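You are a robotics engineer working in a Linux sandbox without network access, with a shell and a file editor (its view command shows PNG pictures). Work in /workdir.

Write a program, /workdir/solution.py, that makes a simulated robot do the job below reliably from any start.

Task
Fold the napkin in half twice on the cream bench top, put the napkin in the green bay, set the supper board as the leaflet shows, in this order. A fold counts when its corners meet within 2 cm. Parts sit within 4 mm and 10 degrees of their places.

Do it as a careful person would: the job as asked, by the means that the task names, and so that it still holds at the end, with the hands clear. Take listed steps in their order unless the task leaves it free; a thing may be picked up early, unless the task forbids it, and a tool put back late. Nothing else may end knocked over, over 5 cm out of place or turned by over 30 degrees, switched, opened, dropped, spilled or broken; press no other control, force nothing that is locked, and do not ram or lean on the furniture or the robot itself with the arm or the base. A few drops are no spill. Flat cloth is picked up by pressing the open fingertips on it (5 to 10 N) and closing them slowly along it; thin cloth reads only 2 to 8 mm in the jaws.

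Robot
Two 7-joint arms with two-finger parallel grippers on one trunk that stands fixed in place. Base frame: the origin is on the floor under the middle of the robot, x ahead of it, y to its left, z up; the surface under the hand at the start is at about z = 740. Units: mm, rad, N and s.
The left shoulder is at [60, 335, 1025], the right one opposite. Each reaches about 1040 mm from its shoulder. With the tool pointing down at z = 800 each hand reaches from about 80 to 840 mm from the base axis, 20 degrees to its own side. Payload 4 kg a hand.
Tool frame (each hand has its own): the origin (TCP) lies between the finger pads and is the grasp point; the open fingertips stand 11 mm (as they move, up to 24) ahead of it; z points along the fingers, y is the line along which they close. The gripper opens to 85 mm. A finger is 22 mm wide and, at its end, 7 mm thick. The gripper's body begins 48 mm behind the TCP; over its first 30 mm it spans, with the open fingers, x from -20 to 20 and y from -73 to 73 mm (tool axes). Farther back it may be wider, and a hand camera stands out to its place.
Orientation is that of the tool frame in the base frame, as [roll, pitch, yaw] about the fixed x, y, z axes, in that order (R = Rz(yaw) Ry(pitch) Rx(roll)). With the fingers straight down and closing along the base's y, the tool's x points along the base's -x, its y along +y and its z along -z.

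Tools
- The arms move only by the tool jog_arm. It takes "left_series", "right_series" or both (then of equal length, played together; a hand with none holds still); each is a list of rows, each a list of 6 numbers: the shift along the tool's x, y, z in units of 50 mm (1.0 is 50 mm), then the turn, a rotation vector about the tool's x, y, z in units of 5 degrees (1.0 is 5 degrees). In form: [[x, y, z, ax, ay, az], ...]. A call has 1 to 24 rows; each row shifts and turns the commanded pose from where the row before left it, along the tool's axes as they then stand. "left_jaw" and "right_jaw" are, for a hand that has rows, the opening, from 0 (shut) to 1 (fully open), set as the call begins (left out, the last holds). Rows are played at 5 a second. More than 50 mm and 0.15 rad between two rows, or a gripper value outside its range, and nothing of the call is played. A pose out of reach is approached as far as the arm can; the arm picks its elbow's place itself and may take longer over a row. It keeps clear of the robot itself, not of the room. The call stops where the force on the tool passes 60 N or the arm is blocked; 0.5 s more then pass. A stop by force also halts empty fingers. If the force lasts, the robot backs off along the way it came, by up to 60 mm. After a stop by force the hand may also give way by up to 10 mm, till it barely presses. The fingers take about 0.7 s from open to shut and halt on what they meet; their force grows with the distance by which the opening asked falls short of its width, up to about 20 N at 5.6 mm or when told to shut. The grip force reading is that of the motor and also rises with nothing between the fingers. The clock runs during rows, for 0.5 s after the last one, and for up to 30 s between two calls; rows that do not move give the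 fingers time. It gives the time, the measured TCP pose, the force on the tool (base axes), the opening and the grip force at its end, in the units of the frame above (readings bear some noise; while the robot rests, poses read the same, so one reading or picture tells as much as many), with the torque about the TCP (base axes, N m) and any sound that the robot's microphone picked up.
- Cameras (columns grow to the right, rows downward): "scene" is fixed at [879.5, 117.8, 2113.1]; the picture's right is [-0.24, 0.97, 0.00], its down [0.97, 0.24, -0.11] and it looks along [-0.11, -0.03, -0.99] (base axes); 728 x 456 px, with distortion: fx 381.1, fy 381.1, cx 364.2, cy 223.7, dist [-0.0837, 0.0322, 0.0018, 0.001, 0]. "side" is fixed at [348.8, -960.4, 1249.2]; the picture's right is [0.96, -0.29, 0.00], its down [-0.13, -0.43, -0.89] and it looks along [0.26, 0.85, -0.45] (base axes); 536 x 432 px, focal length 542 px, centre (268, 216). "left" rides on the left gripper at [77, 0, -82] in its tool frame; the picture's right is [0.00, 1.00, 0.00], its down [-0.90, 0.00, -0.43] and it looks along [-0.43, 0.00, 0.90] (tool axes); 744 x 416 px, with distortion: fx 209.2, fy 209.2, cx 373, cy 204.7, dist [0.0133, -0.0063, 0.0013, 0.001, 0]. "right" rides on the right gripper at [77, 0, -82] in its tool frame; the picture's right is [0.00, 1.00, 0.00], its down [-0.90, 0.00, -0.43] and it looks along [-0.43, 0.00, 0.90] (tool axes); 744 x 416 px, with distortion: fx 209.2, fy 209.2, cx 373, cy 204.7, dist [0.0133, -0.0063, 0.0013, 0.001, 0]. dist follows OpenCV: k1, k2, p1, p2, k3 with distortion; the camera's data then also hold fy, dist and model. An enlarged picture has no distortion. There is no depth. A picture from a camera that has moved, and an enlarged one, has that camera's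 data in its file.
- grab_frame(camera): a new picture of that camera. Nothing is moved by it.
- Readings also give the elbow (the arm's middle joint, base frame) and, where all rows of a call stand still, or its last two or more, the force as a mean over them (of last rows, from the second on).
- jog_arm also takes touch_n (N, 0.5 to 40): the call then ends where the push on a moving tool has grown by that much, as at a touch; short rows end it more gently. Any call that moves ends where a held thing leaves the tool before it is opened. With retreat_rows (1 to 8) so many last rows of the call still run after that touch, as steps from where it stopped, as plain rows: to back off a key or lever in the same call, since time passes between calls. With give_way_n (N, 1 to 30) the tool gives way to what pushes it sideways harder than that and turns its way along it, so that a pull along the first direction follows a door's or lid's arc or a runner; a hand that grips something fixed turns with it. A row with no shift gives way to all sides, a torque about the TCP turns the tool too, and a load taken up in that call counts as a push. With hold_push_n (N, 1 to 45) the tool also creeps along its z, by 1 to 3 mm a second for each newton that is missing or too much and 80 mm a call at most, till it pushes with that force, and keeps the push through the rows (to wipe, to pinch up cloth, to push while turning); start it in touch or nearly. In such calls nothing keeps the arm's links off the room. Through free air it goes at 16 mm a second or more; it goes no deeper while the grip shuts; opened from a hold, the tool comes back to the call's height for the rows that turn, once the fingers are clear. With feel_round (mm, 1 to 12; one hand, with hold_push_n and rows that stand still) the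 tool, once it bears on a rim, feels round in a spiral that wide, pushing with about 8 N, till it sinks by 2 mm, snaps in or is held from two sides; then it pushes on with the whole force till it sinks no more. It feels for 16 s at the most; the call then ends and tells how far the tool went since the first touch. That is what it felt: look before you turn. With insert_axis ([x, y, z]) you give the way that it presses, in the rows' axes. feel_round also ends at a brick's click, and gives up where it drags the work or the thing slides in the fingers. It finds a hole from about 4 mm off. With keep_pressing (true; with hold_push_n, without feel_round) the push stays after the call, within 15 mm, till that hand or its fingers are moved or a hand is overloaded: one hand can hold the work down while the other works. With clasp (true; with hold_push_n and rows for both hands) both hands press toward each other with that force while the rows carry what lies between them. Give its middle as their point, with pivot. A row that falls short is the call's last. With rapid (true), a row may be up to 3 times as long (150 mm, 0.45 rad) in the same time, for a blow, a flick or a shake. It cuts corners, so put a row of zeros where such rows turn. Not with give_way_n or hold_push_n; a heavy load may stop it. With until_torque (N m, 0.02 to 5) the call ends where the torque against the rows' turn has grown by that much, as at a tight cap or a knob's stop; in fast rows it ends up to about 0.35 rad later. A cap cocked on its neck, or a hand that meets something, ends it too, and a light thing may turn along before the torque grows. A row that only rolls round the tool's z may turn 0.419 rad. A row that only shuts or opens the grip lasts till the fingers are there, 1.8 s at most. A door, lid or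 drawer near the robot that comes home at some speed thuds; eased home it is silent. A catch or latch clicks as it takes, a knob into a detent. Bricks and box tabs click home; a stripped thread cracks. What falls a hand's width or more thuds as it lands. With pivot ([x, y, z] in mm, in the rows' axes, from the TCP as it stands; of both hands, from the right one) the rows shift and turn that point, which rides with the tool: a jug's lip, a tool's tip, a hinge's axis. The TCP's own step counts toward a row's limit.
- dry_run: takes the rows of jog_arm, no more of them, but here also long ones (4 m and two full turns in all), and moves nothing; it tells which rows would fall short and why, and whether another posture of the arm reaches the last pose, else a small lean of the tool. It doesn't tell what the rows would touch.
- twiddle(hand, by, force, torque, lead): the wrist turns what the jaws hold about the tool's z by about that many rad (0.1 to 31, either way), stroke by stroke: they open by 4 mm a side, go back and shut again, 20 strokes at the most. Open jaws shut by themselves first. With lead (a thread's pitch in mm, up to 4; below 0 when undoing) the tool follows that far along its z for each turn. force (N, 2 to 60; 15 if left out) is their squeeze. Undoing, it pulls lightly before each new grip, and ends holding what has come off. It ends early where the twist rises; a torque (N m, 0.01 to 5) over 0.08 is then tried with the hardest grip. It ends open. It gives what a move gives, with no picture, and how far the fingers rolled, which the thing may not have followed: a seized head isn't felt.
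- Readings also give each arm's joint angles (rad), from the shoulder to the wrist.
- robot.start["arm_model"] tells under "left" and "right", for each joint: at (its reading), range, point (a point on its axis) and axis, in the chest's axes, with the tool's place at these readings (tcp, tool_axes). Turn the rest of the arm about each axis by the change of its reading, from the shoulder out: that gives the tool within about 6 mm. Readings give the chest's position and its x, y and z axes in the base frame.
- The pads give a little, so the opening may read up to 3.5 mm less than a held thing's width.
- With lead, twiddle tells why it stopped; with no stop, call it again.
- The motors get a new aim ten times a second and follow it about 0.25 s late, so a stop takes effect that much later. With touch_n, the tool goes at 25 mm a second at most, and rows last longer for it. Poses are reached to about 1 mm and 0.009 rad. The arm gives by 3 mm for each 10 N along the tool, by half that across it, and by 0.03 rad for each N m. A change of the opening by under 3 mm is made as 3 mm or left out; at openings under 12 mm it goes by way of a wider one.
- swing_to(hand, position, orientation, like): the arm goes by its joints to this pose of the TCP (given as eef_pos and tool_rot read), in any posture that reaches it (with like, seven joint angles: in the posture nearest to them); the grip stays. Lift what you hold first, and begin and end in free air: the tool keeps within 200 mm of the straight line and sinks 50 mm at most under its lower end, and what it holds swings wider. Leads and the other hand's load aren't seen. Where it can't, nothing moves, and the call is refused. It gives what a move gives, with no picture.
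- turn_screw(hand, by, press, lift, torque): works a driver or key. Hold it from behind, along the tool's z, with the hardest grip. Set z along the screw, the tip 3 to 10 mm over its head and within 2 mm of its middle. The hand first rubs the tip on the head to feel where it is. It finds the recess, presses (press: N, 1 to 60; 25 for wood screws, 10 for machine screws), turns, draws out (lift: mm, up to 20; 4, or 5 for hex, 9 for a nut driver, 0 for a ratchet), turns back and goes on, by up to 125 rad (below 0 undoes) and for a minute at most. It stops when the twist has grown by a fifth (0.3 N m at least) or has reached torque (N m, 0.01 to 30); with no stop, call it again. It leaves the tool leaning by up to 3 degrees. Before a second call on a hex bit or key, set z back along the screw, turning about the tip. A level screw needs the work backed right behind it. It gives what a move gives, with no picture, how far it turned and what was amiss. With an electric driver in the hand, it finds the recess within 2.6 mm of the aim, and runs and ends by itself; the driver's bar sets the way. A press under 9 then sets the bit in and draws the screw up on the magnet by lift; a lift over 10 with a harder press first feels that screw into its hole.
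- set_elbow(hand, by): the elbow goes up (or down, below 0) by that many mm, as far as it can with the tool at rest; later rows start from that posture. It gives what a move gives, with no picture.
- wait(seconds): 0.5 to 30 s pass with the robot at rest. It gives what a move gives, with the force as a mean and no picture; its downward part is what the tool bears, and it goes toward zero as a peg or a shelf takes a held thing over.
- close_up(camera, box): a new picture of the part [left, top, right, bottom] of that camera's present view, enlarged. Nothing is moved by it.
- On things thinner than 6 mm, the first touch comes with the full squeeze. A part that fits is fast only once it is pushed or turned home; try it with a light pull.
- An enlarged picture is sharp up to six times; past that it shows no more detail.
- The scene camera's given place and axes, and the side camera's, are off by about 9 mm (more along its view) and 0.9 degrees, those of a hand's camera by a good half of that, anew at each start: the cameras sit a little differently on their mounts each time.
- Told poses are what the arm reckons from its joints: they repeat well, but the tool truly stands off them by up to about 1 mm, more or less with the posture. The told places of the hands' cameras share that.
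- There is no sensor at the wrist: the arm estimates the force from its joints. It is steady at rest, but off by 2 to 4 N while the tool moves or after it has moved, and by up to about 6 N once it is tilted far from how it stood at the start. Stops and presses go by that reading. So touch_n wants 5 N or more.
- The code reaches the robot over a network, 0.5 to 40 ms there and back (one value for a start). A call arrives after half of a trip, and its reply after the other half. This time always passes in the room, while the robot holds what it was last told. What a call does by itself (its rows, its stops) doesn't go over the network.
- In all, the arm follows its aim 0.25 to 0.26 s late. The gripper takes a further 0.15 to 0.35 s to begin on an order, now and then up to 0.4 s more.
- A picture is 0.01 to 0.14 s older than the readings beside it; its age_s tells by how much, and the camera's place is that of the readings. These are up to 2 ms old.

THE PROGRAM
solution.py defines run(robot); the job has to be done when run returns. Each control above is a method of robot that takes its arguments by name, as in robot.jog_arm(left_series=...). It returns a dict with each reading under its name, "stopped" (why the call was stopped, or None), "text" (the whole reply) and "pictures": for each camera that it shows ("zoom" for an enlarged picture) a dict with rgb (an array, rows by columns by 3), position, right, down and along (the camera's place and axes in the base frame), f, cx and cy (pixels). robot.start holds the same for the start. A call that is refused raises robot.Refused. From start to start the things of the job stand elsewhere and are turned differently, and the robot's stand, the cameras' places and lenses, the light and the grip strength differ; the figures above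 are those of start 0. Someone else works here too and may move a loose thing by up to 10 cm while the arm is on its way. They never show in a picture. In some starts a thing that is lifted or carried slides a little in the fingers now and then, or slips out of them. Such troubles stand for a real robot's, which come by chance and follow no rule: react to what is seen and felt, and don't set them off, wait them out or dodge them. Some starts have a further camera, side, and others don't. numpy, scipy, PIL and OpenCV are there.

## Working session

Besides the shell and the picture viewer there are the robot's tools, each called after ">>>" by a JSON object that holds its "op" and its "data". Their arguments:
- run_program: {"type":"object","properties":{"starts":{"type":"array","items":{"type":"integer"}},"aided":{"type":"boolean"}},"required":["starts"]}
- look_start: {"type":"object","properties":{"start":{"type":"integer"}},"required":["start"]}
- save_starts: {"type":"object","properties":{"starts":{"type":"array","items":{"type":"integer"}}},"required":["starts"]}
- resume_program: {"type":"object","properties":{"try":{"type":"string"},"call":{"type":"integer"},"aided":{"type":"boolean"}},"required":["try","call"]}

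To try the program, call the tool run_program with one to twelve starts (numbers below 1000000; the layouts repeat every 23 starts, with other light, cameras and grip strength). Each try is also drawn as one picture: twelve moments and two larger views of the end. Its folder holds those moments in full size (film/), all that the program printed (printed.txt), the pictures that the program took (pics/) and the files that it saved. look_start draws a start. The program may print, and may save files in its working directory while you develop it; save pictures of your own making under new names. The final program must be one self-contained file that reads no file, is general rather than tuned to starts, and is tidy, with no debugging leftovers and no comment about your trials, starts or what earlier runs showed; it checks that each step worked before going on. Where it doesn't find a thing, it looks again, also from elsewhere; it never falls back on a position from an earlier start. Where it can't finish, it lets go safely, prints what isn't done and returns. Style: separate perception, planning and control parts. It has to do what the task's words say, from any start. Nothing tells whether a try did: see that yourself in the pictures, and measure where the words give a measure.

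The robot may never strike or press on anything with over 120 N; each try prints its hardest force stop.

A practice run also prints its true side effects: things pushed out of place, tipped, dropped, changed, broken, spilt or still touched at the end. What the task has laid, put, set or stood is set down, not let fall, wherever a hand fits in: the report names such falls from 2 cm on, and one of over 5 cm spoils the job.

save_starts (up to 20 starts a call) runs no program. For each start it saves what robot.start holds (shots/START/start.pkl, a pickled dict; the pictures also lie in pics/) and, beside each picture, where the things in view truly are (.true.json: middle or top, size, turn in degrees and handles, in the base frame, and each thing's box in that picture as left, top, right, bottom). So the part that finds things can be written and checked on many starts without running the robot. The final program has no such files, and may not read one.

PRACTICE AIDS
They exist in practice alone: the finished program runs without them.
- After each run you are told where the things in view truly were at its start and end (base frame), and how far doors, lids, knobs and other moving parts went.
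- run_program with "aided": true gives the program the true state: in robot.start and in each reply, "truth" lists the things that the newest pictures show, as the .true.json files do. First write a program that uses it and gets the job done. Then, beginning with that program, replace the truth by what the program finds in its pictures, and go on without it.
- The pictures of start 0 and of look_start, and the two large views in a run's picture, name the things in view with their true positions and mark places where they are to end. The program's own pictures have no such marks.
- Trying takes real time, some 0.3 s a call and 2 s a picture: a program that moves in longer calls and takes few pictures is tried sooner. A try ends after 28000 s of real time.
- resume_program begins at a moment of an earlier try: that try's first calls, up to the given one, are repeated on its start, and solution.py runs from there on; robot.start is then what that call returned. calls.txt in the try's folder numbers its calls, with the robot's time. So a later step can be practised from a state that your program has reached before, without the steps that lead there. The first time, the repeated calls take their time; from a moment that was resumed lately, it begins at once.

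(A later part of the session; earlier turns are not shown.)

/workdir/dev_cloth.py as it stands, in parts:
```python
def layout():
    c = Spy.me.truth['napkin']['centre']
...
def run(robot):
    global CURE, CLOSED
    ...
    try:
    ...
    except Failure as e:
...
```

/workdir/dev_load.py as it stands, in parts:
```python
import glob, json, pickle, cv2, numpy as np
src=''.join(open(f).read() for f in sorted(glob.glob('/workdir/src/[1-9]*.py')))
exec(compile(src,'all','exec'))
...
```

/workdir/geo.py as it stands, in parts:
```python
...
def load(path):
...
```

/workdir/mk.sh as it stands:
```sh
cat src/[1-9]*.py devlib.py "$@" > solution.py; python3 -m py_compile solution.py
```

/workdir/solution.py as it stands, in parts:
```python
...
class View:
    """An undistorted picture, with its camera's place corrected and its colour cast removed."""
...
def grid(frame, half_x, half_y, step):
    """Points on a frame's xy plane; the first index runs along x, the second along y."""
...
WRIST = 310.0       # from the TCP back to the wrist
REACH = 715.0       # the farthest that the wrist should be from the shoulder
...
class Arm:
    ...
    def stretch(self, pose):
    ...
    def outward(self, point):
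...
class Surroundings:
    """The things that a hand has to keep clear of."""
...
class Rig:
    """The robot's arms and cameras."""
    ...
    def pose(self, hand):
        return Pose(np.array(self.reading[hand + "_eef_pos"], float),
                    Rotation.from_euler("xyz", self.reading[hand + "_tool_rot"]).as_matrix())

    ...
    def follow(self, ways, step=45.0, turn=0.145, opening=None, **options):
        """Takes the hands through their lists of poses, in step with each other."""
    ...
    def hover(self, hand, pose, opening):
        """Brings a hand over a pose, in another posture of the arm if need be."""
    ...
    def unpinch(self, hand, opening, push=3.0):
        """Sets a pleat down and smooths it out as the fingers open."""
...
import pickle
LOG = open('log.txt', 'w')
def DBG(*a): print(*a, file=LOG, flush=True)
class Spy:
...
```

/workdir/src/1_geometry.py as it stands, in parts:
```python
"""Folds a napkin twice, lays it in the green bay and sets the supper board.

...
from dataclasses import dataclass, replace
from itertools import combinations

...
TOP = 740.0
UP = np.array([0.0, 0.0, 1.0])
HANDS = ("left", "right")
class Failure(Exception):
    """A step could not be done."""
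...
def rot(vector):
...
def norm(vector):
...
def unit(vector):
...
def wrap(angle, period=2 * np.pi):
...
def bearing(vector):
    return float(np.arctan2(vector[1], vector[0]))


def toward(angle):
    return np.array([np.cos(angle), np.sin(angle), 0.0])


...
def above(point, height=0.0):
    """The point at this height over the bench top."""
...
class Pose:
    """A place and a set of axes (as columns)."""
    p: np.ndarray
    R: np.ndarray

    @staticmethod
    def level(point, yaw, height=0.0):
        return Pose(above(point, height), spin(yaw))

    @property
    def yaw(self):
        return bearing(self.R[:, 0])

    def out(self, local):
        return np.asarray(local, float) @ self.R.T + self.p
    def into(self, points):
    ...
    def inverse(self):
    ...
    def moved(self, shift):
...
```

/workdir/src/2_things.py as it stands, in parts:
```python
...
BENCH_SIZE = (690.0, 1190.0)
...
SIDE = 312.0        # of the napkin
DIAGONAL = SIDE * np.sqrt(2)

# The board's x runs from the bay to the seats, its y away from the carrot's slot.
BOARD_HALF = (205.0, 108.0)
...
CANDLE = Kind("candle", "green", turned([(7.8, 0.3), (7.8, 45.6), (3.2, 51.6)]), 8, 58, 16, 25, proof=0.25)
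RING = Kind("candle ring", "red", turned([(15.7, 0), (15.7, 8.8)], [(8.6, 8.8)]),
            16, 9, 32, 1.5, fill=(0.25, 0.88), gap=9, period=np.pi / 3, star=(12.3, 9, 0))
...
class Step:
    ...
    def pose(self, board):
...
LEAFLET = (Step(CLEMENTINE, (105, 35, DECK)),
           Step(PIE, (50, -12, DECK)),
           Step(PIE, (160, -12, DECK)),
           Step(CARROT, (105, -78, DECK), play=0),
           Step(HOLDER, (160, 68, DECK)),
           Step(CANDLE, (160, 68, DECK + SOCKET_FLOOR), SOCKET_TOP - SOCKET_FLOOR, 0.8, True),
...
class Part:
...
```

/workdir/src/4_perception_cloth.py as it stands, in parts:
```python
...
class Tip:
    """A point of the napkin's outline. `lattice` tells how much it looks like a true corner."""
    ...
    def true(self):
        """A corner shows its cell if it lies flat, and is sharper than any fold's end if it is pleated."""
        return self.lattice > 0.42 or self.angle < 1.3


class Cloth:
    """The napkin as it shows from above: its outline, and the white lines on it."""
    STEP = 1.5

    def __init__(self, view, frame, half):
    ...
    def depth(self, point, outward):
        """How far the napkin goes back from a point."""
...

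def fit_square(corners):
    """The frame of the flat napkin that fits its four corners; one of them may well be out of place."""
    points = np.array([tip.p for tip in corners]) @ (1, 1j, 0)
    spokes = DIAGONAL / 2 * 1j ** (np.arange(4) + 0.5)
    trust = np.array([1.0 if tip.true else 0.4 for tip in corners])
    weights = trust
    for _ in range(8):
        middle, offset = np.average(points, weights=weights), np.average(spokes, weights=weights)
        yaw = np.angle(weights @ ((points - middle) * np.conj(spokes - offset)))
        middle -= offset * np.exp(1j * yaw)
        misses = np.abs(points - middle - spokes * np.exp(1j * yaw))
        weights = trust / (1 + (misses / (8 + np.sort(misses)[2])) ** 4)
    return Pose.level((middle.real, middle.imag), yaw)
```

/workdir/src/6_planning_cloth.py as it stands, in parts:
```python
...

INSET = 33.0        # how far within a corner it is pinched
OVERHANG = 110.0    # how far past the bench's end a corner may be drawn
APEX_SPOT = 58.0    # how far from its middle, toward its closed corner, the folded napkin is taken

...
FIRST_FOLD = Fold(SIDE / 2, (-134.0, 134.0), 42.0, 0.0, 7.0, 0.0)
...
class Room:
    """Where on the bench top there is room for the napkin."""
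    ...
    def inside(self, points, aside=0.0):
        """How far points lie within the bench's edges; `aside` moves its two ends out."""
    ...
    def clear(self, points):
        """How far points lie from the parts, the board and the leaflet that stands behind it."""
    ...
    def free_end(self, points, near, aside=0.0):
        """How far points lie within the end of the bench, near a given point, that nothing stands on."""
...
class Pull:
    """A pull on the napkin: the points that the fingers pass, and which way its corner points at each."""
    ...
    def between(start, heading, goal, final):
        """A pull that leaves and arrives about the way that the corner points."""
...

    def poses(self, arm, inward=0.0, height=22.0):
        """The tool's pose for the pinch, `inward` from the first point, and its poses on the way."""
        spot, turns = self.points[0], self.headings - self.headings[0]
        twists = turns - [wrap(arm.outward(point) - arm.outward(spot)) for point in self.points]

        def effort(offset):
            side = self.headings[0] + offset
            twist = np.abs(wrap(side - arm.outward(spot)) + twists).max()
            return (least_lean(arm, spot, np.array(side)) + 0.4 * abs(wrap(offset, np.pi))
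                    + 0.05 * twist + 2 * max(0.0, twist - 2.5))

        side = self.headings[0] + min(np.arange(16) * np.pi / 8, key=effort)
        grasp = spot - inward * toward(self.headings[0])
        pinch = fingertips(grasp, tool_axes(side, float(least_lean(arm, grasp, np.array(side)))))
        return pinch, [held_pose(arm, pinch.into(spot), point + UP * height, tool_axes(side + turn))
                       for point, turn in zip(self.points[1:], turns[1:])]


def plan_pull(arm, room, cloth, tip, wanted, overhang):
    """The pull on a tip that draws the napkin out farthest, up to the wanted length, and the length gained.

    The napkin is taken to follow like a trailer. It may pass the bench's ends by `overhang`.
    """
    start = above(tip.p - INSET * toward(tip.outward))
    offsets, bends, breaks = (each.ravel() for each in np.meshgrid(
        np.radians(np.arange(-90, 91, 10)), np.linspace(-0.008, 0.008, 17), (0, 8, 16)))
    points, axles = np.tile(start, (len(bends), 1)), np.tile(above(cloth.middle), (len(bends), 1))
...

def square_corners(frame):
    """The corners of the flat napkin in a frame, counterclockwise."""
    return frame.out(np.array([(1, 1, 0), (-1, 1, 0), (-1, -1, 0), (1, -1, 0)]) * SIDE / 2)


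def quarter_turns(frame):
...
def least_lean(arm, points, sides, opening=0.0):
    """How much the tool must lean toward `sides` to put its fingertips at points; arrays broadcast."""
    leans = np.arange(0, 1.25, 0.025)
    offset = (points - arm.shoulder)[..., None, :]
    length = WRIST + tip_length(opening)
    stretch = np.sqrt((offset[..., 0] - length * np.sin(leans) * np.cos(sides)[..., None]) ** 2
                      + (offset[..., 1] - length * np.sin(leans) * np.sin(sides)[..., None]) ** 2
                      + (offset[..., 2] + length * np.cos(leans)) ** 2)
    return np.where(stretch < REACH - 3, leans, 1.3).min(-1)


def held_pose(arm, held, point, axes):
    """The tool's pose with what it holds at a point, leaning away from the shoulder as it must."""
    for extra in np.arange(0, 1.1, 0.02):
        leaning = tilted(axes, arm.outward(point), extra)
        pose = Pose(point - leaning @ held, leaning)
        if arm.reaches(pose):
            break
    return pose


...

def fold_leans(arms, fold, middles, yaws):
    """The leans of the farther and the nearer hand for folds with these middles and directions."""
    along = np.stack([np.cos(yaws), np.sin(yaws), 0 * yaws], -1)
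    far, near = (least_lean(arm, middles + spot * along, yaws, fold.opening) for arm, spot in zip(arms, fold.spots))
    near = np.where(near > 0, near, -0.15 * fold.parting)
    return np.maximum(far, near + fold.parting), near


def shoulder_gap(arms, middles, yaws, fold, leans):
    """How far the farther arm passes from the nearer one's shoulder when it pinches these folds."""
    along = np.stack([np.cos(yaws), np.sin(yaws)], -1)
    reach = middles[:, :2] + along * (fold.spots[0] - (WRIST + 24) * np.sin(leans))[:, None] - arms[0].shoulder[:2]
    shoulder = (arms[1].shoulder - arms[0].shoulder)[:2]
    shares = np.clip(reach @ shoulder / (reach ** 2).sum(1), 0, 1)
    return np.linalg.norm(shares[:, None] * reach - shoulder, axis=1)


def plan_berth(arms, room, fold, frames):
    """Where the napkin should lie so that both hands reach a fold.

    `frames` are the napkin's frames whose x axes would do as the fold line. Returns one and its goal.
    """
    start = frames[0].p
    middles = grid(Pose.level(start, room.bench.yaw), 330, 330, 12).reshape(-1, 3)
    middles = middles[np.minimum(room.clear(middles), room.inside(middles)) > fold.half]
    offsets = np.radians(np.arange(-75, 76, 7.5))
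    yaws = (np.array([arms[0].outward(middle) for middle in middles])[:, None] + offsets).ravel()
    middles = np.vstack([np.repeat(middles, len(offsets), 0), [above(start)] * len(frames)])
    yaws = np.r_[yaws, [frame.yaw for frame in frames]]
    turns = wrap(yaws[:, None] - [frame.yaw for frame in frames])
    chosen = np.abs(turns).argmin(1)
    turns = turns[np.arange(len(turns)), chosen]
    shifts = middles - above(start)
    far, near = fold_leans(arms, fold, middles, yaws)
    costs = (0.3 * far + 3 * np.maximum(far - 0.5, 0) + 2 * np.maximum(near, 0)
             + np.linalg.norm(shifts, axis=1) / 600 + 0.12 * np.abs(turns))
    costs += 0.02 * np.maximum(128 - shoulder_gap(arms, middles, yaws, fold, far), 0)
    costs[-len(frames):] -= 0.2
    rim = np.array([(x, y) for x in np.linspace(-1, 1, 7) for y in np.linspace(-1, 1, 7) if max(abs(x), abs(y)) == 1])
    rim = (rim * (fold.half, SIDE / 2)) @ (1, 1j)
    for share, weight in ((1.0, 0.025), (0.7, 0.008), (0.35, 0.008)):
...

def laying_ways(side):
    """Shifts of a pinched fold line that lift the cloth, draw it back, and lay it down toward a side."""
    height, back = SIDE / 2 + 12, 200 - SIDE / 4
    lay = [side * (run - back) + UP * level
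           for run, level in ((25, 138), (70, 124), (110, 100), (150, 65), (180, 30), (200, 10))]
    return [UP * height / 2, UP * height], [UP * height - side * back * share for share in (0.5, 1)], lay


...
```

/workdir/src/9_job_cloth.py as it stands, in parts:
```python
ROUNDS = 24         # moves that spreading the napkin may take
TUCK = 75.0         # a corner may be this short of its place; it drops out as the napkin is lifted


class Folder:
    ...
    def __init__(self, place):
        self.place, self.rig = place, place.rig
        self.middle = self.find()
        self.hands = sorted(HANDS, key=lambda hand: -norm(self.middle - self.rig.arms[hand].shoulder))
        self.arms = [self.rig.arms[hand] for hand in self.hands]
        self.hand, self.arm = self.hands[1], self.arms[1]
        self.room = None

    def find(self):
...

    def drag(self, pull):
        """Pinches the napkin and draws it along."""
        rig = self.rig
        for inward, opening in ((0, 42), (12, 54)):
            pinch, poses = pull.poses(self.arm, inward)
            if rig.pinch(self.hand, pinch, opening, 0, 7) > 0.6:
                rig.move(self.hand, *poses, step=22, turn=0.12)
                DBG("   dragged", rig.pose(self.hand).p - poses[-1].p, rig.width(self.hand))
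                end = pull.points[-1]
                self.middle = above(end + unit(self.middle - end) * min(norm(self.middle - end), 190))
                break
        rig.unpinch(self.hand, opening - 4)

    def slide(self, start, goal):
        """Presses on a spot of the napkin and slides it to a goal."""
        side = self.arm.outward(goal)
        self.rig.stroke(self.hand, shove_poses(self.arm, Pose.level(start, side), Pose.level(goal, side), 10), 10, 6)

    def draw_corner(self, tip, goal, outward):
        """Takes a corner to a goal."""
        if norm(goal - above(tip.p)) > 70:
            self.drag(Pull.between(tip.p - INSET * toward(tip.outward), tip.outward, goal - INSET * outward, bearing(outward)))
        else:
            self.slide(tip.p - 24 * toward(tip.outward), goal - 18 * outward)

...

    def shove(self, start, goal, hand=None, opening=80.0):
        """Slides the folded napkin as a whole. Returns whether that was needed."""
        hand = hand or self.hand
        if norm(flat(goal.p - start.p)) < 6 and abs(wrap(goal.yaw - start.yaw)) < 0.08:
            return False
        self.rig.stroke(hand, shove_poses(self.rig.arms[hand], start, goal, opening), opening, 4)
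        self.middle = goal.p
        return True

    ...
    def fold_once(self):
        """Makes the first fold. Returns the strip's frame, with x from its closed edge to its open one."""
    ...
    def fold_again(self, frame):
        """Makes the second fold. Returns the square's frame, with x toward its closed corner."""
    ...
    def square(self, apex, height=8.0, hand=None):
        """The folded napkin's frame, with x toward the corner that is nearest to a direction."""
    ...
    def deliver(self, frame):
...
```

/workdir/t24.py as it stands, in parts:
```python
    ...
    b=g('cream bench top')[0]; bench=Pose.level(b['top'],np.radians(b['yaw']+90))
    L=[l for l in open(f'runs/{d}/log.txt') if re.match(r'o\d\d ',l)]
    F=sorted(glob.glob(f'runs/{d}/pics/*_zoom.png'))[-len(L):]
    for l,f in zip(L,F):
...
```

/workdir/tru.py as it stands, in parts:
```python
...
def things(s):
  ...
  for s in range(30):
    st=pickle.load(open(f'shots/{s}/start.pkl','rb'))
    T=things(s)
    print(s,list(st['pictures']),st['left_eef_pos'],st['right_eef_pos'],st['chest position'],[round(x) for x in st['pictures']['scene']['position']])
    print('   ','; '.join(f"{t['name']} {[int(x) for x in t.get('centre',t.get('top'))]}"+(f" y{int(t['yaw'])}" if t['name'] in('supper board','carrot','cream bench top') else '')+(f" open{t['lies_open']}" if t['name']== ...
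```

```bash
cd /workdir; python3 - <<'E'
p='src/6_planning_cloth.py'; s=open(p).read()
s=s.replace("APEX_SPOT = 58.0 ","SPAN = 235.0        # how far apart the hands hold two neighbouring corners\nAPEX_SPOT = 58.0 ")
a=s.index('    @staticmethod\n    def between('); b=s.index('    def poses(self, arm, inward')
s=s[:a]+s[b:]
a=s.index('def plan_pull('); b=s.index('def square_corners')
s=s[:a]+'''def plan_pull(arm, room, cloth, tip, worth, overhang=OVERHANG):
    """The score of the best pull on a tip, and that pull.

    The napkin is taken to follow like a trailer. `worth` rates pulls by where they end, how far they
    turn the napkin and how far they draw it out. It may pass the bench's ends by `overhang`.
    """
    start = tip.spot
    offsets, bends, breaks = (each.ravel() for each in np.meshgrid(
        np.radians(np.arange(-90, 91, 10)), np.linspace(-0.008, 0.008, 17), (0, 8, 16)))
    points, axles = np.tile(start, (len(bends), 1)), np.tile(above(cloth.middle), (len(bends), 1))
    length = np.full(len(bends), norm(start - axles[0]))
    first, heading = bearing(start - axles[0]), tip.outward + offsets
    width = np.abs((cloth.outline - cloth.middle) @ toward(first + np.pi / 2)).max()
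    tail = cloth.depth(cloth.middle, first)
    gain, alive = np.zeros(len(bends)), np.ones(len(bends), bool)
    trace, best = [(points, np.zeros(len(bends)))], (0.0, 0, 0)

    def margins(ahead):
        aside = np.cross(UP, ahead) * np.minimum(width + 0.15 * gain, max(width, 190))[:, None]
        body = np.stack([axles + aside, axles - aside, axles - ahead * tail, points + INSET * ahead, points], 1)
        return room.free_end(body, cloth.middle, overhang) + (15, 15, 15, -20, -50)

    slack = np.minimum(margins(toward(first + gain)), 0)
    for index in range(1, 33):
        heading = heading + 20 * bends * (index > breaks)
        points = points + 20 * toward(heading)
        reach = np.linalg.norm(points - axles, axis=1)
        ahead = (points - axles) / reach[:, None]
        alive &= reach > length - 25
        more = np.maximum(reach - length, 0)
        gain, length = gain + more, np.minimum(length + 0.4 * more, np.maximum(length, DIAGONAL / 2 - INSET))
        axles = points - ahead * np.minimum(reach, length)[:, None]
        alive &= ((margins(ahead) > slack - 8).all(1) & (room.bench.into(points)[:, 0] < 200)
                  & (np.linalg.norm((points - arm.shoulder)[:, :2], axis=1) < REACH + 230))
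        turns = trace[-1][1] + wrap(bearing(ahead) - first - trace[-1][1])
        trace.append((points, turns))
        scores = (worth(points, turns, gain) - 2 * index - 20 * np.abs(offsets) - 1000 * np.abs(bends)
                  - 0.4 * np.maximum(-room.inside(points), 0))
        scores[~alive | (np.abs(turns) > 2.7)] = -1
        best = max(best, (scores.max(), int(scores.argmax()), index))
    score, choice, count = best
    points, turns = (np.array([step[k][choice] for step in trace[:count + 1]]) for k in (0, 1))
    return score, Pull(points, tip.outward + turns)


def plan_opening(arm, room, cloth, last):
    """The pull that is likeliest to open the napkin further, or None. `last` is the pull before it, if any."""
    tips = [tip for tip in cloth.tips() if room.inside(tip.spot, OVERHANG + 40) > 10]
    options = [(0.0, None)]
    for tip in tips[:6]:
        wanted = 2 * (DIAGONAL - cloth.depth(tip.p, tip.outward)) + 40
        score, pull = plan_pull(arm, room, cloth, tip, lambda points, turns, gain: np.minimum(gain, wanted),
                                OVERHANG if last else -25)
        trust = 1.0 if tip.lattice > 0.55 else 0.7 if tip.true else 0.2
        fresh = last is None or norm(tip.spot - last.points[-1]) > 70
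        options.append((score * trust * (1.0 if fresh else 0.25), pull))
    return max(options, key=lambda option: option[0])[1]


def arm_gap(arms, ends):
    """How near two arms come, seen from above, when they are stretched to these points; arrays broadcast."""
    shares = np.linspace(0, 1, 10)[:, None]
    lines = [(arm.shoulder + shares * (end - arm.shoulder)[..., None, :]) @ (1, 1j, 0) for arm, end in zip(arms, ends)]
    return np.abs(lines[0][..., :, None] - lines[1][..., None, :]).min((-1, -2))


def strain(arms, spots, easy=0.6):
    """How hard it is for two arms to reach these spots at once; up to about 1 will do."""
    leans = np.array([least_lean(arm, spot, arm.outward(spot)) for arm, spot in zip(arms, spots)])
    return (0.3 * leans + 3 * np.maximum(leans - easy, 0)).sum(0) + 0.05 * np.maximum(150 - arm_gap(arms, spots), 0)


def plan_fetch(arm, arms, room, cloth, edges):
    """The pull that best brings the two corners of one of these edges within reach of both arms, or None."""
    options = [(0.0, None)]
    for edge, index in product(edges, (0, 1)):
        offset = edge[1 - index].spot - edge[index].spot

        def worth(points, turns, gain):
            partners = points + norm(offset) * toward(bearing(offset) + turns)
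            eased = strain(arms, (points, partners)[::1 - 2 * index])
            return 500 / (1 + np.maximum(eased - 0.2, 0)) - 30 * np.abs(turns) - 0.2 * gain

        if room.inside(edge[index].spot, OVERHANG + 40) > 10:
            options.append(plan_pull(arm, room, cloth, edge[index], worth))
    return max(options, key=lambda option: option[0])[1]


def plan_hang(arms, folders, room, edge):
    """Two pulls that lift the napkin by the corners of an edge and lay it flat where it can be folded.

    `arms` are the left and the right arm, `folders` the farther and the nearer one.
    """
    spots = np.array([tip.spot for tip in edge])
    middles = grid(room.bench, *np.divide(BENCH_SIZE, 2), 23).reshape(-1, 3)
    middles = middles[room.free_end(middles, spots[0]) > SIDE / 2]
    middles, yaws = np.repeat(middles, 17, 0), np.tile(room.bench.yaw + np.radians(np.linspace(120, 240, 17)), len(middles))
    ahead, across = toward(yaws), toward(yaws + np.pi / 2)
    ends = [middles + (SIDE / 2 - 0.7 * INSET) * ahead + sign * SPAN / 2 * across for sign in (-1, 1)]
    costs = strain(arms, ends) + 0.02 * crowding(room, middles, yaws, SIDE / 2)
    costs += 0.3 * np.min([fold_costs(folders, FIRST_FOLD, middles, yaws + turn * np.pi / 2) for turn in range(4)], 0)
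    runs = np.array([330, 290, 250, 210, 170])
    costs = [costs + (330 - run) / 200 + 0.3 * strain(arms, [end - run * ahead + 350 * UP for end in ends], 1.1)
             + 9 * (np.max([least_lean(arm, end - run * ahead + 350 * UP, arm.outward(end - run * ahead))
                            for arm, end in zip(arms, ends)], 0) > 1.2) for run in runs]
    which, best = np.unravel_index(np.argmin(costs), np.shape(costs))
    run, yaw, end = runs[which], yaws[best], (ends[0][best] + ends[1][best]) / 2
    DBG("  lay", room.bench.into(middles[best])[:2], round(np.degrees(wrap(yaw - room.bench.yaw))), "run", run, round(np.min(costs), 2))
    first, top = spots.mean(0), end - run * toward(yaw)
    turn = wrap(bearing(spots[1] - spots[0]) - np.pi / 2 - yaw)
    stops = [(first + share * (top - first) + height * UP, share) for share, height in ((0, 0), (0, 50), (0.4, 200), (1, 315))]
    stops += [(top + share * (end - top) + height * UP, 1) for share, height in ((0.08, 265), (0.33, 195), (0.6, 115), (0.85, 40), (1, 0))]
    middles, rests = np.array([stop[0] for stop in stops]), 1 - np.array([stop[1] for stop in stops])
    spans = SPAN + (norm(spots[1] - spots[0]) - SPAN) * rests
    return [Pull(middles + sign * spans[:, None] / 2 * toward(yaw + np.pi / 2 + turn * rests),
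                 tip.outward + wrap(yaw + sign * np.pi / 4 - tip.outward) * (1 - rests)) for sign, tip in zip((-1, 1), edge)]


'''+s[b:]
a=s.index('def fold_leans('); b=s.index('def laying_ways')
s=s[:a]+'''def fold_leans(arms, fold, middles, yaws):
    """The leans of the farther and the nearer hand for folds with these middles and directions."""
    far, near = (least_lean(arm, middles + spot * toward(yaws), yaws, fold.opening) for arm, spot in zip(arms, fold.spots))
    near = np.where(near > 0, near, -0.15 * fold.parting)
    return np.maximum(far, near + fold.parting), near


def fold_costs(arms, fold, middles, yaws):
    """How hard it is for the farther and the nearer arm to pinch folds with these middles and directions."""
    far, near = leans = fold_leans(arms, fold, middles, yaws)
    wrists = [middles + toward(yaws) * (spot - (WRIST + 24) * np.sin(lean))[:, None] for spot, lean in zip(fold.spots, leans)]
    askew = np.abs(wrap(yaws - arms[0].outward(middles)))
    return (0.3 * far + 3 * np.maximum(far - 0.5, 0) + 2 * np.maximum(near, 0) + 9 * np.maximum(askew - 1.3, 0)
            + 0.02 * np.maximum(130 - arm_gap(arms, wrists), 0))


def crowding(room, middles, yaws, half):
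    """By how much room is lacking round a napkin that is twice `half` long along these directions."""
    rim = np.array([(x, y) for x in np.linspace(-1, 1, 7) for y in np.linspace(-1, 1, 7) if max(abs(x), abs(y)) == 1])
    points = (middles[:, None] + half * rim[:, :1] * toward(yaws)[:, None]
              + SIDE / 2 * rim[:, 1:] * toward(yaws + np.pi / 2)[:, None])
    return np.maximum(-np.minimum(room.clear(points) - 15, room.inside(points) + 10).min(1), 0)


def plan_berth(arms, room, fold, frames):
    """Where the napkin should lie so that both hands reach a fold.

    `frames` are the napkin's frames whose x axes would do as the fold line. Returns one and its goal.
    """
    start = above(frames[0].p)
    middles = grid(Pose.level(start, room.bench.yaw), 330, 330, 12).reshape(-1, 3)
    middles = middles[np.minimum(room.clear(middles), room.inside(middles)) > fold.half]
    offsets = np.radians(np.arange(-75, 76, 7.5))
    yaws = np.r_[(arms[0].outward(middles)[:, None] + offsets).ravel(), [frame.yaw for frame in frames]]
    middles = np.vstack([np.repeat(middles, len(offsets), 0), [start] * len(frames)])
    turns = wrap(yaws[:, None] - [frame.yaw for frame in frames])
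    chosen = np.abs(turns).argmin(1)
    turns, shifts = turns[np.arange(len(turns)), chosen], middles - start
    costs = np.linalg.norm(shifts, axis=1) / 600 + 0.12 * np.abs(turns)
    for share, weight in ((1.0, 0.025), (0.7, 0.008), (0.35, 0.008)):
        costs += weight * crowding(room, start + share * shifts, yaws - (1 - share) * turns, fold.half)
    costs[-len(frames):] = np.maximum(costs[-len(frames):] - 0.8, 0) - 0.35
    costs += fold_costs(arms, fold, middles, yaws)
    best = int(costs.argmin())
    DBG("  berth", room.bench.into(middles[best])[:2], round(np.degrees(wrap(yaws[best] - room.bench.yaw))), "shift", round(norm(shifts[best])), "turn", round(np.degrees(turns[best])), np.degrees(fold_leans(arms, fold, middles[best], yaws[best])), round(costs[best], 2))
    return frames[chosen[best]], Pose.level(middles[best], yaws[best], frames[0].p[2] - TOP)


'''+s[b:]
s=s.replace("for extra in np.arange(0, 1.1, 0.02):\n        leaning","for extra in np.arange(0, 1.3, 0.02):\n        leaning")
s=s.replace("INSET = 33.0        # how far within a corner it is pinched\n","")
open(p,'w').write(s)

p='src/2_things.py'; s=open(p).read()
s=s.replace("DIAGONAL = SIDE * np.sqrt(2)\n","DIAGONAL = SIDE * np.sqrt(2)\nINSET = 33.0        # how far within a corner it is pinched\n")
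open(p,'w').write(s)
p='src/1_geometry.py'; s=open(p).read()
s=s.replace("import combinations","import combinations, product")
s=s.replace('''    return float(np.arctan2(vector[1], vector[0]))''','''    vector = np.asarray(vector, float)
    return np.arctan2(vector[..., 1], vector[..., 0])''')
s=s.replace("    return np.array([np.cos(angle), np.sin(angle), 0.0])","    return np.stack([np.cos(angle), np.sin(angle), 0.0 * angle], -1)")
open(p,'w').write(s)
p='src/4_perception_cloth.py'; s=open(p).read()
s=s.replace('''        return self.lattice > 0.42 or self.angle < 1.3
''','''        return self.lattice > 0.42 or self.angle < 1.3

    @property
    def spot(self):
        """Where it is pinched."""
        return above(self.p - INSET * toward(self.outward))
''')
s=s.replace('''def fit_square(corners):''','''def free_edges(corners):
    """The pairs of these corners, each counterclockwise, that an edge of the napkin runs between."""
    edges = []
    for first, second in zip(corners, corners[1:] + corners[:1]):
        edge = second.p - first.p
        askew = (wrap(bearing(edge) - first.outward - 0.75 * np.pi), wrap(bearing(edge) - second.outward - 0.25 * np.pi))
        if (first.true and second.true and max(first.lattice, second.lattice) > 0.42
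                and 0.76 < norm(edge) / SIDE < 1.1 and np.abs(askew).max() < 0.6):
            edges.append((first, second))
    return edges


def fit_square(corners):''')
open(p,'w').write(s)

p='src/9_job_cloth.py'; s=open(p).read()
a=s.index('    def drag('); b=s.index('    def slide(')
s=s[:a]+'''    def draw(self, pulls):
        """Pinches the napkin with each hand that has a pull, draws it along and lets go."""
        rig, ways = self.rig, {}
        DBG("  draw", {h: self.place.bench.into(p.points[np.linspace(0, len(p.points) - 1, 4).astype(int)])[:, :2].round().astype(int).tolist() for h, p in pulls.items()})
        for hand, pull in pulls.items():
            rig.hover(hand, pull.poses(rig.arms[hand])[0], 42)
        for hand, pull in pulls.items():
            for inward, opening in ((0, 42), (12, 54), (-6, 48)):
                pinch, poses = pull.poses(rig.arms[hand], inward)
                if rig.pinch(hand, pinch, opening, 0, 7) > 0.6:
                    ways[hand] = poses
                    break
        if len(ways) == len(pulls):
            rig.follow(ways, step=22, turn=0.12)
            DBG("   drawn", [(rig.pose(h).p - ways[h][-1].p, rig.width(h)) for h in ways])
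            end = np.mean([pull.points[-1] for pull in pulls.values()], 0)
            self.middle = end - 160 * unit(sum(toward(pull.headings[-1]) for pull in pulls.values()))
        for hand in pulls:
            rig.unpinch(hand, 38)

'''+s[b:]
a=s.index('    def draw_corner('); b=s.index('    def shove(')
s=s[:a]+'''    def open_out(self, cloth, edges):
        """Hangs the napkin by one of these edges and lays it flat, or else pulls on it so that this may be done."""
        arms = [self.rig.arms[hand] for hand in HANDS]
        strains = [strain(arms, [tip.spot for tip in edge]) + 9 * (min(self.room.inside(tip.spot, OVERHANG + 40) for tip in edge) < 10)
                   for edge in edges]
        DBG("  strains", np.round(strains, 2).tolist())
        if min(strains, default=np.inf) < 1.1:
            pulls = dict(zip(HANDS, plan_hang(arms, self.arms, self.room, edges[np.argmin(strains)])))
            self.draw({hand: pulls[hand] for hand in self.hands})
            return
        self.last = plan_fetch(self.arm, arms, self.room, cloth, edges) or plan_opening(self.arm, self.room, cloth, self.last)
        if self.last:
            self.draw({self.hand: self.last})

    def spread(self):
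        """Lays the napkin out flat where both hands can fold it. Returns the last look and the frame of the fold.

        Once it lies about flat, its corners are slid out to a square. One that stays short of its
        place after two tries is tucked under.
        """
        tried = []
        for _ in range(ROUNDS):
            cloth = self.look()
            corners = cloth.corners()
            frame = fit_square(corners)
            goals = square_corners(frame)
            spokes = (goals - frame.p) / (DIAGONAL / 2)
            lacks = np.linalg.norm(goals - [above(tip.p) for tip in corners], axis=1)
            DBG("  corners", "".join("T" if tip.true else "-" for tip in corners), np.round([np.degrees(tip.angle) for tip in corners]), lacks.round())
            if cloth.share > 0.76 and all(lack < (90 if tip.true else 50) for lack, tip in zip(lacks, corners)):
                spent = np.array([sum(each @ spoke > 0.7 for each in tried) >= 2 for spoke in spokes])
                needs = lacks * ~spent * (self.room.inside(goals - 30 * spokes, OVERHANG + 40) > 8)
                start, goal = plan_berth(self.arms, self.room, FIRST_FOLD, quarter_turns(frame))
                if needs.max() < 25 and self.shove(start, goal):
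                    tried = []
                    continue
                if needs.max() > 9:
                    index = needs.argmax()
                    DBG("  slide", index)
                    self.slide(corners[index].p - 24 * toward(corners[index].outward), goals[index] - 18 * spokes[index])
                    tried.append(spokes[index])
                    continue
                if lacks.max() < 22 and cloth.share > 0.9:
                    return cloth, goal
            if cloth.share > 0.76 and np.sort(lacks)[2] < 22:
                corners[lacks.argmax()] = replace(corners[lacks.argmax()], angle=np.pi, lattice=0.0)
            self.open_out(cloth, free_edges(corners))
            tried = []
        raise Failure("the napkin could not be spread out")

'''+s[b:]
s=s.replace("TUCK = 75.0         # a corner may be this short of its place; it drops out as the napkin is lifted\n","")
s=s.replace("        self.room = None\n","        self.room = self.last = None\n")
open(p,'w').write(s)
E
cat > t25.py <<'E'
# mock run: kinematic robot, recorded or synthetic looks.  t25.py run_dir first_look last_look
import sys,re,os,glob,json,pickle,time
os.chdir('/workdir'); src=open('solution.py').read().replace("open('log.txt', 'w')","sys.stdout")
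exec(compile(src,'solution.py','exec'))
from tru import things
def SNAPC(*a): return ''
def PEEK(*a): return ''
CURE=CLOSED=0
def pic(path):
    j=json.load(open(path.replace('.png','.json'))); j['rgb']=cv2.imread(path)[:,:,::-1].copy(); return j
class Bot:
    Refused=KeyError
    def __init__(s,st): s.start=st; s.r={k:v for k,v in st.items() if k!='pictures'}; s.r['stopped']=None; s.worst=0
    def jog_arm(s,**k):
        r=s.r=dict(s.r)
        for h in HANDS:
            if h+'_series' not in k: continue
            P=Pose(np.array(r[h+'_eef_pos'],float),Rotation.from_euler('xyz',r[h+'_tool_rot']).as_matrix())
            for row in k[h+'_series']:
                assert norm(row[:3])<=1.001 and norm(row[3:])*np.radians(5)<=.1501,row
                Q=P@Pose(np.array(row[:3])*50,rot(np.radians(5)*np.array(row[3:])))
                if k.get('touch_n') and Q.out([0,0,22])[2]<TOP+3: break
                P=Q; st=ARMS[h].stretch(P)
                if st>735: print('   !! stretch',h,round(st),BENCH.into(P.p))
            r[h+'_eef_pos']=P.p.tolist(); r[h+'_tool_rot']=Rotation.from_matrix(P.R).as_euler('xyz').tolist()
            if h+'_jaw' in k: r[h+'_width']=max(2.1,85*k[h+'_jaw'])
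        return r
class Fake:
    red,yellow='r','y'
    def __init__(s,fr,hx,hy): s.fr,s.h=fr,(hx,hy)
    def sample(s,im,pts):
        l=s.fr.into(pts)[...,:2]; ins=(np.abs(l)<s.h).all(-1); line=(np.abs(wrap(l,39.))<2.5).any(-1)&(np.abs(l)<np.array(s.h)-8).all(-1)
        return np.where(ins&~line,1.,.05).astype(np.float32) if im=='r' else np.where(ins,0.,.2).astype(np.float32)
d=sys.argv[1]; s=int(d.split('start')[1]); T=things(s); g=lambda n:[t for t in T if t['name']==n]
st=pickle.load(open(f'shots/{s}/start.pkl','rb'))
b=g('cream bench top')[0]; BENCH=bench=Pose.level(b['top'],np.radians(b['yaw']+90))
bd=g('green bay')[0]; board=Pose.level(bd['top'],np.radians(bd['yaw'])); board=board.moved(board.R@[100,0,0])
parts=[Part(k,Pose.level(t['centre'],np.radians(t.get('yaw',0)))) for k in {s.kind for s in LEAFLET} for t in g(k.name)]
parts=[p for p in parts if bench.into(p.pose.p)[1]<70 or p.kind.name!='candle ring']
L=[l for l in open(f'runs/{d}/log.txt') if re.match(r'o\d\d ',l)]; F=sorted(glob.glob(f'runs/{d}/pics/*_zoom.png'))[-len(L):]
LOOKS=list(zip(L,F))[int(sys.argv[2]):int(sys.argv[3])+1]
class Place: pass
place=Place(); place.bench,place.board=bench,board; place.rig=Rig(Spy(Bot(st))); ARMS=place.rig.arms
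state={}
class Mock(Folder):
    def find(s): return np.array(g('napkin')[0]['centre'])
    def look(s,height=2.,distances=(),hand=None):
        if LOOKS:
            l,f=LOOKS.pop(0); C=bench.out(np.array([[float(x) for x in w.split(',')] for w in l.split('|')[1].split()[:4]])); print(l[:3])
            v=View(pic(f),np.zeros(6),(0,0)); pts=grid(Pose.level(bench.out([100,400,0]),0),150,150,10); r=v.sample(v.red,pts); y=v.sample(v.yellow,pts); ok=r<np.nanpercentile(r,30)
            v=View(pic(f),np.zeros(6),(np.nanmedian(r[ok])-0.05,np.nanmedian(y[ok])-0.2)); s.cloth=Cloth(v,Pose.level(C.mean(0),bench.yaw,2),380)
        else:
            fr=state.setdefault('fr',Pose.level(bench.out([-170,300,0]),bench.yaw)); s.cloth=Cloth(Fake(fr,*state.setdefault('h',[154,154])),Pose.level(fr.p,bench.yaw,height),380)
        s.middle=s.cloth.middle; return s.cloth
    def draw(s,pulls):
        super().draw(pulls)
        if len(pulls)==2: state['fr']=Pose.level(s.middle+27*unit(sum(toward(p.headings[-1]) for p in pulls.values())),pulls['left'].headings[-1]+np.pi/4)
    def shove(s,a,b,*k,**kk):
        r=super().shove(a,b,*k,**kk); state['fr']=b@a.inverse()@state['fr'] if r else state['fr']; return r
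    def fold(s,fold,spots,side):
        super().fold(fold,spots,side); state['fr']=Pose.level(s.middle,bearing(spots[1]-spots[0])); state['h']=[fold.half,77]
f=Mock(place); f.room=Room(Surroundings(bench,board,parts)); t0=time.time()
fr=f.fold_again(f.fold_once()); f.deliver(fr); print('mock done',round(time.time()-t0))
E
sh mk.sh dev_cloth.py; for a in "050_start0 0 1" "050_start1 1 1" "050_start5 1 2"; do echo "== $a"; python3 t25.py $a 2>&1 | grep -v "press\|pinch\|^$\|  at \|drawn" | cut -c1-190 | uniq | head -40; done
```

```text
== 050_start0 0 1
o00
  corners ---T [133. 105. 126.  89.] [137. 138.  99.  59.]
  strains []
  draw {'left': [[-220, 352], [-128, 497], [59, 471], [102, 288]]}
o01
  corners T-TT [ 86. 135.  69.  91.] [ 36. 182.  46.  12.]
  strains [9.05, 4.5]
  draw {'left': [[-180, 337], [-213, 316], [-241, 287], [-261, 253]]}
  corners TTTT [90. 90. 90. 90.] [2. 2. 3. 3.]
  berth [-157.7  276.6] 72 shift 27 turn -18 [28.6 -0. ] 0.23
  corners TTTT [89. 89. 90. 91.] [3. 2. 2. 2.]
  berth [-158.4  275.9] 72 shift 0 turn 0 [28.6 -0. ] -0.2
SPREAD 30
  spots [-0.4 -0.1]
  berth [-194.2  227.9] 35 shift 60 turn 52 [28.6 -3.3] 0.36
  delivery left [-110.  215.    0.] [-158. -114.   22.] -90
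   
   2.1 
  in bay [ 201.5 -201.9] 45
mock done 7
== 050_start1 1 1
o01
  corners T-TT [ 85. 112.  64.  93.] [ 29. 194.  48.   5.]
  strains [9.14, 6.77]
  draw {'left': [[-123, 333], [-197, 304], [-249, 244], [-268, 167]]}
  corners TTTT [90. 90. 90. 90.] [2. 2. 3. 3.]
  berth [-133.7  252.6] 32 shift 60 turn 32 [40.1 -0. ] 1.04
  corners TTTT [90. 90. 90. 89.] [1. 2. 2. 2.]
  berth [-133.5  251.6] 32 shift 0 turn 0 [40.1 -0. ] 0.46
SPREAD 17
  spots [0.6 0.2]
  berth [-205.7  215.9] 33 shift 80 turn 90 [41.5 -3.3] 1.4
  delivery left [-109.6  215.     0. ] [-157.6 -114.    22. ] -90
   !! stretch right 738 [-215.1  117.4  250. ]
   
   2.1 
  in bay [ 201.5 -201.9] 45
mock done 7
== 050_start5 1 2
o01
  corners T-T- [ 89. 119.  82. 100.] [ 24. 158.  16.  15.]
  strains []
  draw {'right': [[-103, 262], [-78, 231], [-53, 200], [-15, 153]]}
o02
  corners TTTT [88. 52. 83. 93.] [57. 56.  9.  9.]
  strains [11.28, 8.02, 1.26]
  draw {'right': [[-117, 362], [-135, 371], [-154, 378], [-192, 391]]}
  corners TTTT [90. 90. 90. 90.] [2. 3. 3. 2.]
  berth [-169.7  216.6] -10 shift 84 turn -10 [12.9  1.4] 0.34
  corners TTTT [91. 90. 88. 91.] [2. 2. 2. 2.]
  berth [-170.3  216.2] -10 shift 0 turn 0 [12.9  1.4] -0.23
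SPREAD 30
  spots [-0.1 -0. ]
  berth [-182.2  216.1] 13 shift 12 turn -68 [27.2 -3.3] 0.3
  delivery right [-110.3  214.3    0. ] [-158.3 -114.7   22. ] -90
   !! stretch left 737 [-220.3  128.4  213.9]
   !! stretch left 747 [-220.3  128.4  250. ]
   
   2.1 
  in bay [ 201.5 -201.9] 45
mock done 7
```

```bash
cd /workdir; cat > t26.py <<'E'
# plan_hang for each stand
import sys; sys.argv=['',f'050_start{sys.argv[1]}','0','-1']
exec(open('t25.py').read().replace("fr=f.fold_again(f.fold_once()); f.deliver(fr); print('mock done',round(time.time()-t0))",""))
edge=(Tip(bench.out([-200,440,0]),bench.yaw+2.2,1.57,.7),Tip(bench.out([-290,140,0]),bench.yaw+3.7,1.57,.7))
arms=[ARMS[h] for h in HANDS]; print('strain',strain(arms,[t.spot for t in edge])); t0=time.time()
P=plan_hang(arms,f.arms,f.room,edge); print(time.time()-t0)
for a,p in zip(arms,P):
    pi,ps=p.poses(a); print([(*bench.into(q.p).round().astype(int).tolist(),round(np.degrees(np.arccos(-q.R[2,2])))) for q in [pi]+ps[2::3]+ps[-1:]], round(float(ps[-1].R[2,1]),2))
f.draw(dict(zip(HANDS,P))); fr=state['fr']; plan_berth(f.arms,f.room,FIRST_FOLD,quarter_turns(fr))
E
for s in 0 1 2 5 7 20; do echo "== $s"; python3 t26.py $s 2>&1 | grep -v "press\|pinch\|^$\|  at \|draw" | cut -c1-190 | uniq | head -12; done
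```

```text
== 0
strain 0.0975
  lay [-172.5  244.5] 172 run 330 0.26
0.2103569507598877
[(-181, 413, 24, 0), (25, 333, 356, 36), (-158, 361, 161, 0), (-289, 378, 46, 0)] 0.0
[(-261, 158, 26, 19), (-6, 93, 357, 63), (-189, 126, 163, 28), (-315, 147, 47, 11)] -0.05
  berth [-172.4  244.5] 83 shift 0 turn 0 [28.6 -0. ] -0.2
== 1
strain 0.18000000000000035
  lay [-172.5  244.5] 172 run 170 2.03
0.1347053050994873
[(-181, 413, 24, 0), (-120, 356, 361, 0), (-222, 369, 161, 0), (-289, 378, 46, 0)] 0.0
[(-267, 155, 25, 34), (-167, 117, 356, 64), (-259, 134, 162, 38), (-321, 145, 48, 25)] 0.04
  berth [-136.4  256.5] 32 shift 38 turn 40 [40.1 -0. ] 0.96
== 2
strain 0.03
  lay [-172.5  267.5] 172 run 330 0.17
0.11914658546447754
[(-181, 413, 24, 0), (25, 357, 357, 34), (-158, 384, 161, 0), (-289, 401, 46, 0)] 0.0
[(-256, 161, 25, 6), (-4, 119, 359, 54), (-187, 152, 163, 18), (-312, 174, 46, 1)] -0.0
  berth [-172.4  267.5] 83 shift 0 turn 0 [17.2 -0. ] -0.26
== 5
strain 0.4275000000000002
  lay [-149.5  244.5] -120 run 330 0.41
0.150162935256958
[(-189, 415, 24, 42), (-171, 477, 355, 58), (-257, 310, 161, 25), (-317, 197, 46, 10)] 0.16
[(-262, 157, 24, 0), (38, 345, 354, 45), (-49, 184, 161, 2), (-114, 71, 46, 0)] 0.0
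  berth [-149.5  244.6] -30 shift 0 turn 0 [24.4 -0. ] -0.22
== 7
strain 0.0
  lay [-172.5  244.5] 172 run 330 0.13
0.16553807258605957
[(-181, 413, 24, 0), (25, 336, 357, 34), (-158, 361, 161, 0), (-289, 378, 46, 0)] 0.0
[(-262, 157, 24, 0), (-7, 95, 355, 42), (-190, 127, 161, 5), (-320, 145, 46, 0)] 0.0
  berth [-172.4  244.5] 83 shift 0 turn 0 [ 0. -0.] -0.35
== 20
strain 1.2504449732473382
  lay [-172.5  244.5] 165 run 170 4.63
0.17753839492797852
[(-181, 413, 24, 0), (-106, 348, 361, 0), (-205, 375, 161, 0), (-270, 392, 46, 0)] 0.0
[(-269, 153, 24, 42), (-183, 113, 356, 66), (-272, 143, 161, 41), (-334, 162, 48, 31)] -0.06
  berth [-136.4  256.5] 42 shift 38 turn -33 [48.7 -0. ] 1.75
```

```bash
cd /workdir; python3 - <<'E'
p='src/6_planning_cloth.py'; s=open(p).read()
s=s.replace("leans = np.arange(0, 1.25, 0.025)","leans = np.arange(0, 1.5, 0.025)").replace("leans, 1.3).min(-1)","leans, 2.0).min(-1)")
s=s.replace("for extra in np.arange(0, 1.3, 0.02):","for extra in np.arange(0, 1.5, 0.02):")
s=s.replace("def strain(arms, spots, easy=0.6):","def strain(arms, spots, easy=0.6, price=0.3):").replace("return (0.3 * leans + 3 * np.maximum(leans - easy, 0)).sum(0)","return (price * leans + 3 * np.maximum(leans - easy, 0)).sum(0)")
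a=s.index("    runs = np.array([330"); b=s.index("    which, best = np.unravel")
s=s[:a]+'''    costs += 0.02 * np.maximum(55 - room.clear(np.array(ends)), 0).sum(0)
    runs = np.arange(330, 150, -20)
    costs = [costs + (330 - run) / 150 + strain(arms, [end - run * ahead + 335 * UP for end in ends], 1.45, 0.05) for run in runs]
'''+s[b:]
s=s.replace("(0.4, 200), (1, 315))]","(0.4, 200), (1, 312))]")
open(p,'w').write(s)
E
sh mk.sh dev_cloth.py; for s in 1 5 20; do echo "== $s"; python3 t26.py $s 2>&1 | grep -v "press\|pinch\|^$\|  at \|draw" | cut -c1-190 | uniq | head -12; done;  python3 t25.py 050_start18 0 5 2>&1 | grep -v "press\|pinch\|^$\|  at \|drawn" | cut -c1-190 | uniq | head -40
```

```text
== 1
strain 0.18000000000000035
  lay [-172.5  244.5] -172 run 190 2.0
0.29018616676330566
[(-181, 413, 24, 0), (-131, 368, 358, 0), (-244, 354, 161, 0), (-320, 344, 46, 0)] 0.0
[(-267, 155, 25, 34), (-122, 130, 347, 80), (-224, 120, 161, 42), (-293, 113, 47, 26)] 0.17
  berth [-136.4  256.5] 32 shift 38 turn 25 [40.1 -0. ] 0.93
== 5
strain 0.4275000000000002
  lay [-149.5  267.5] -120 run 330 0.4
0.23602890968322754
[(-189, 415, 24, 42), (-171, 499, 352, 60), (-257, 333, 161, 25), (-317, 220, 46, 10)] 0.16
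[(-262, 157, 24, 0), (38, 368, 350, 47), (-50, 207, 161, 5), (-114, 94, 46, 0)] 0.0
  berth [-149.5  267.6] -30 shift 0 turn 0 [25.8  5.7] -0.01
== 20
strain 1.2504449732473382
  lay [-172.5  244.5] -172 run 170 2.22
0.16716909408569336
[(-181, 413, 24, 0), (-151, 366, 358, 0), (-252, 353, 161, 0), (-320, 344, 46, 0)] 0.0
[(-269, 153, 24, 42), (-142, 126, 347, 81), (-233, 117, 160, 46), (-295, 111, 47, 32)] 0.18
  berth [-160.4  208.5] 33 shift 38 turn 26 [35.8 -0. ] 1.5
o00
  corners ---T [180. 180. 180.  91.] [132. 159. 117.  48.]
  strains []
  draw {'left': [[-239, 367], [-121, 495], [53, 482], [150, 337]]}
o01
  corners TTTT [88. 79. 61. 92.] [ 25. 193.  44.   6.]
  strains [12.25, 1.1]
  draw {'left': [[-144, 370], [-162, 362], [-180, 353], [-197, 342]]}
o02
  corners T--- [ 87. 127.  81. 109.] [ 19. 197.  48.  16.]
  strains []
  draw {'left': [[-140, 385], [-199, 376], [-252, 347], [-299, 284]]}
o03
  corners T--T [ 72.  92. 137.  85.] [  1. 115. 156.  29.]
  strains [0.11]
  lay [-172.5  244.5] 172 run 330 0.07
  draw {'right': [[-241, 360], [-142, 257], [-100, 116], [-320, 145]], 'left': [[-191, 594], [-99, 491], [-70, 349], [-289, 378]]}
o04
  corners T-T- [88. 99. 65. 95.] [ 46. 119.  31.  11.]
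  strains []
  draw {'left': [[-152, 453], [-226, 426], [-280, 368], [-301, 272]]}
o05
  corners T-TT [ 91. 105.  87.  99.] [16. 70.  6.  9.]
  strains [10.21, 2.06]
  draw {'left': [[-258, 457], [-258, 457], [-265, 438], [-273, 420]]}
  corners TTTT [90. 90. 88. 89.] [3. 2. 2. 3.]
  berth [-172.8  244.4] 82 shift 0 turn 0 [ 0. -0.] -0.35
SPREAD 82
  spots [-0.4 -0.4]
  berth [-172.5  244.4] 25 shift 0 turn 33 [18.5 -3.3] 0.17
  delivery left [-110.  215.    0.] [ -62. -114.   22.] -90
   
   2.1 
  in bay [-201.5  201.9] 45
mock done 7
```

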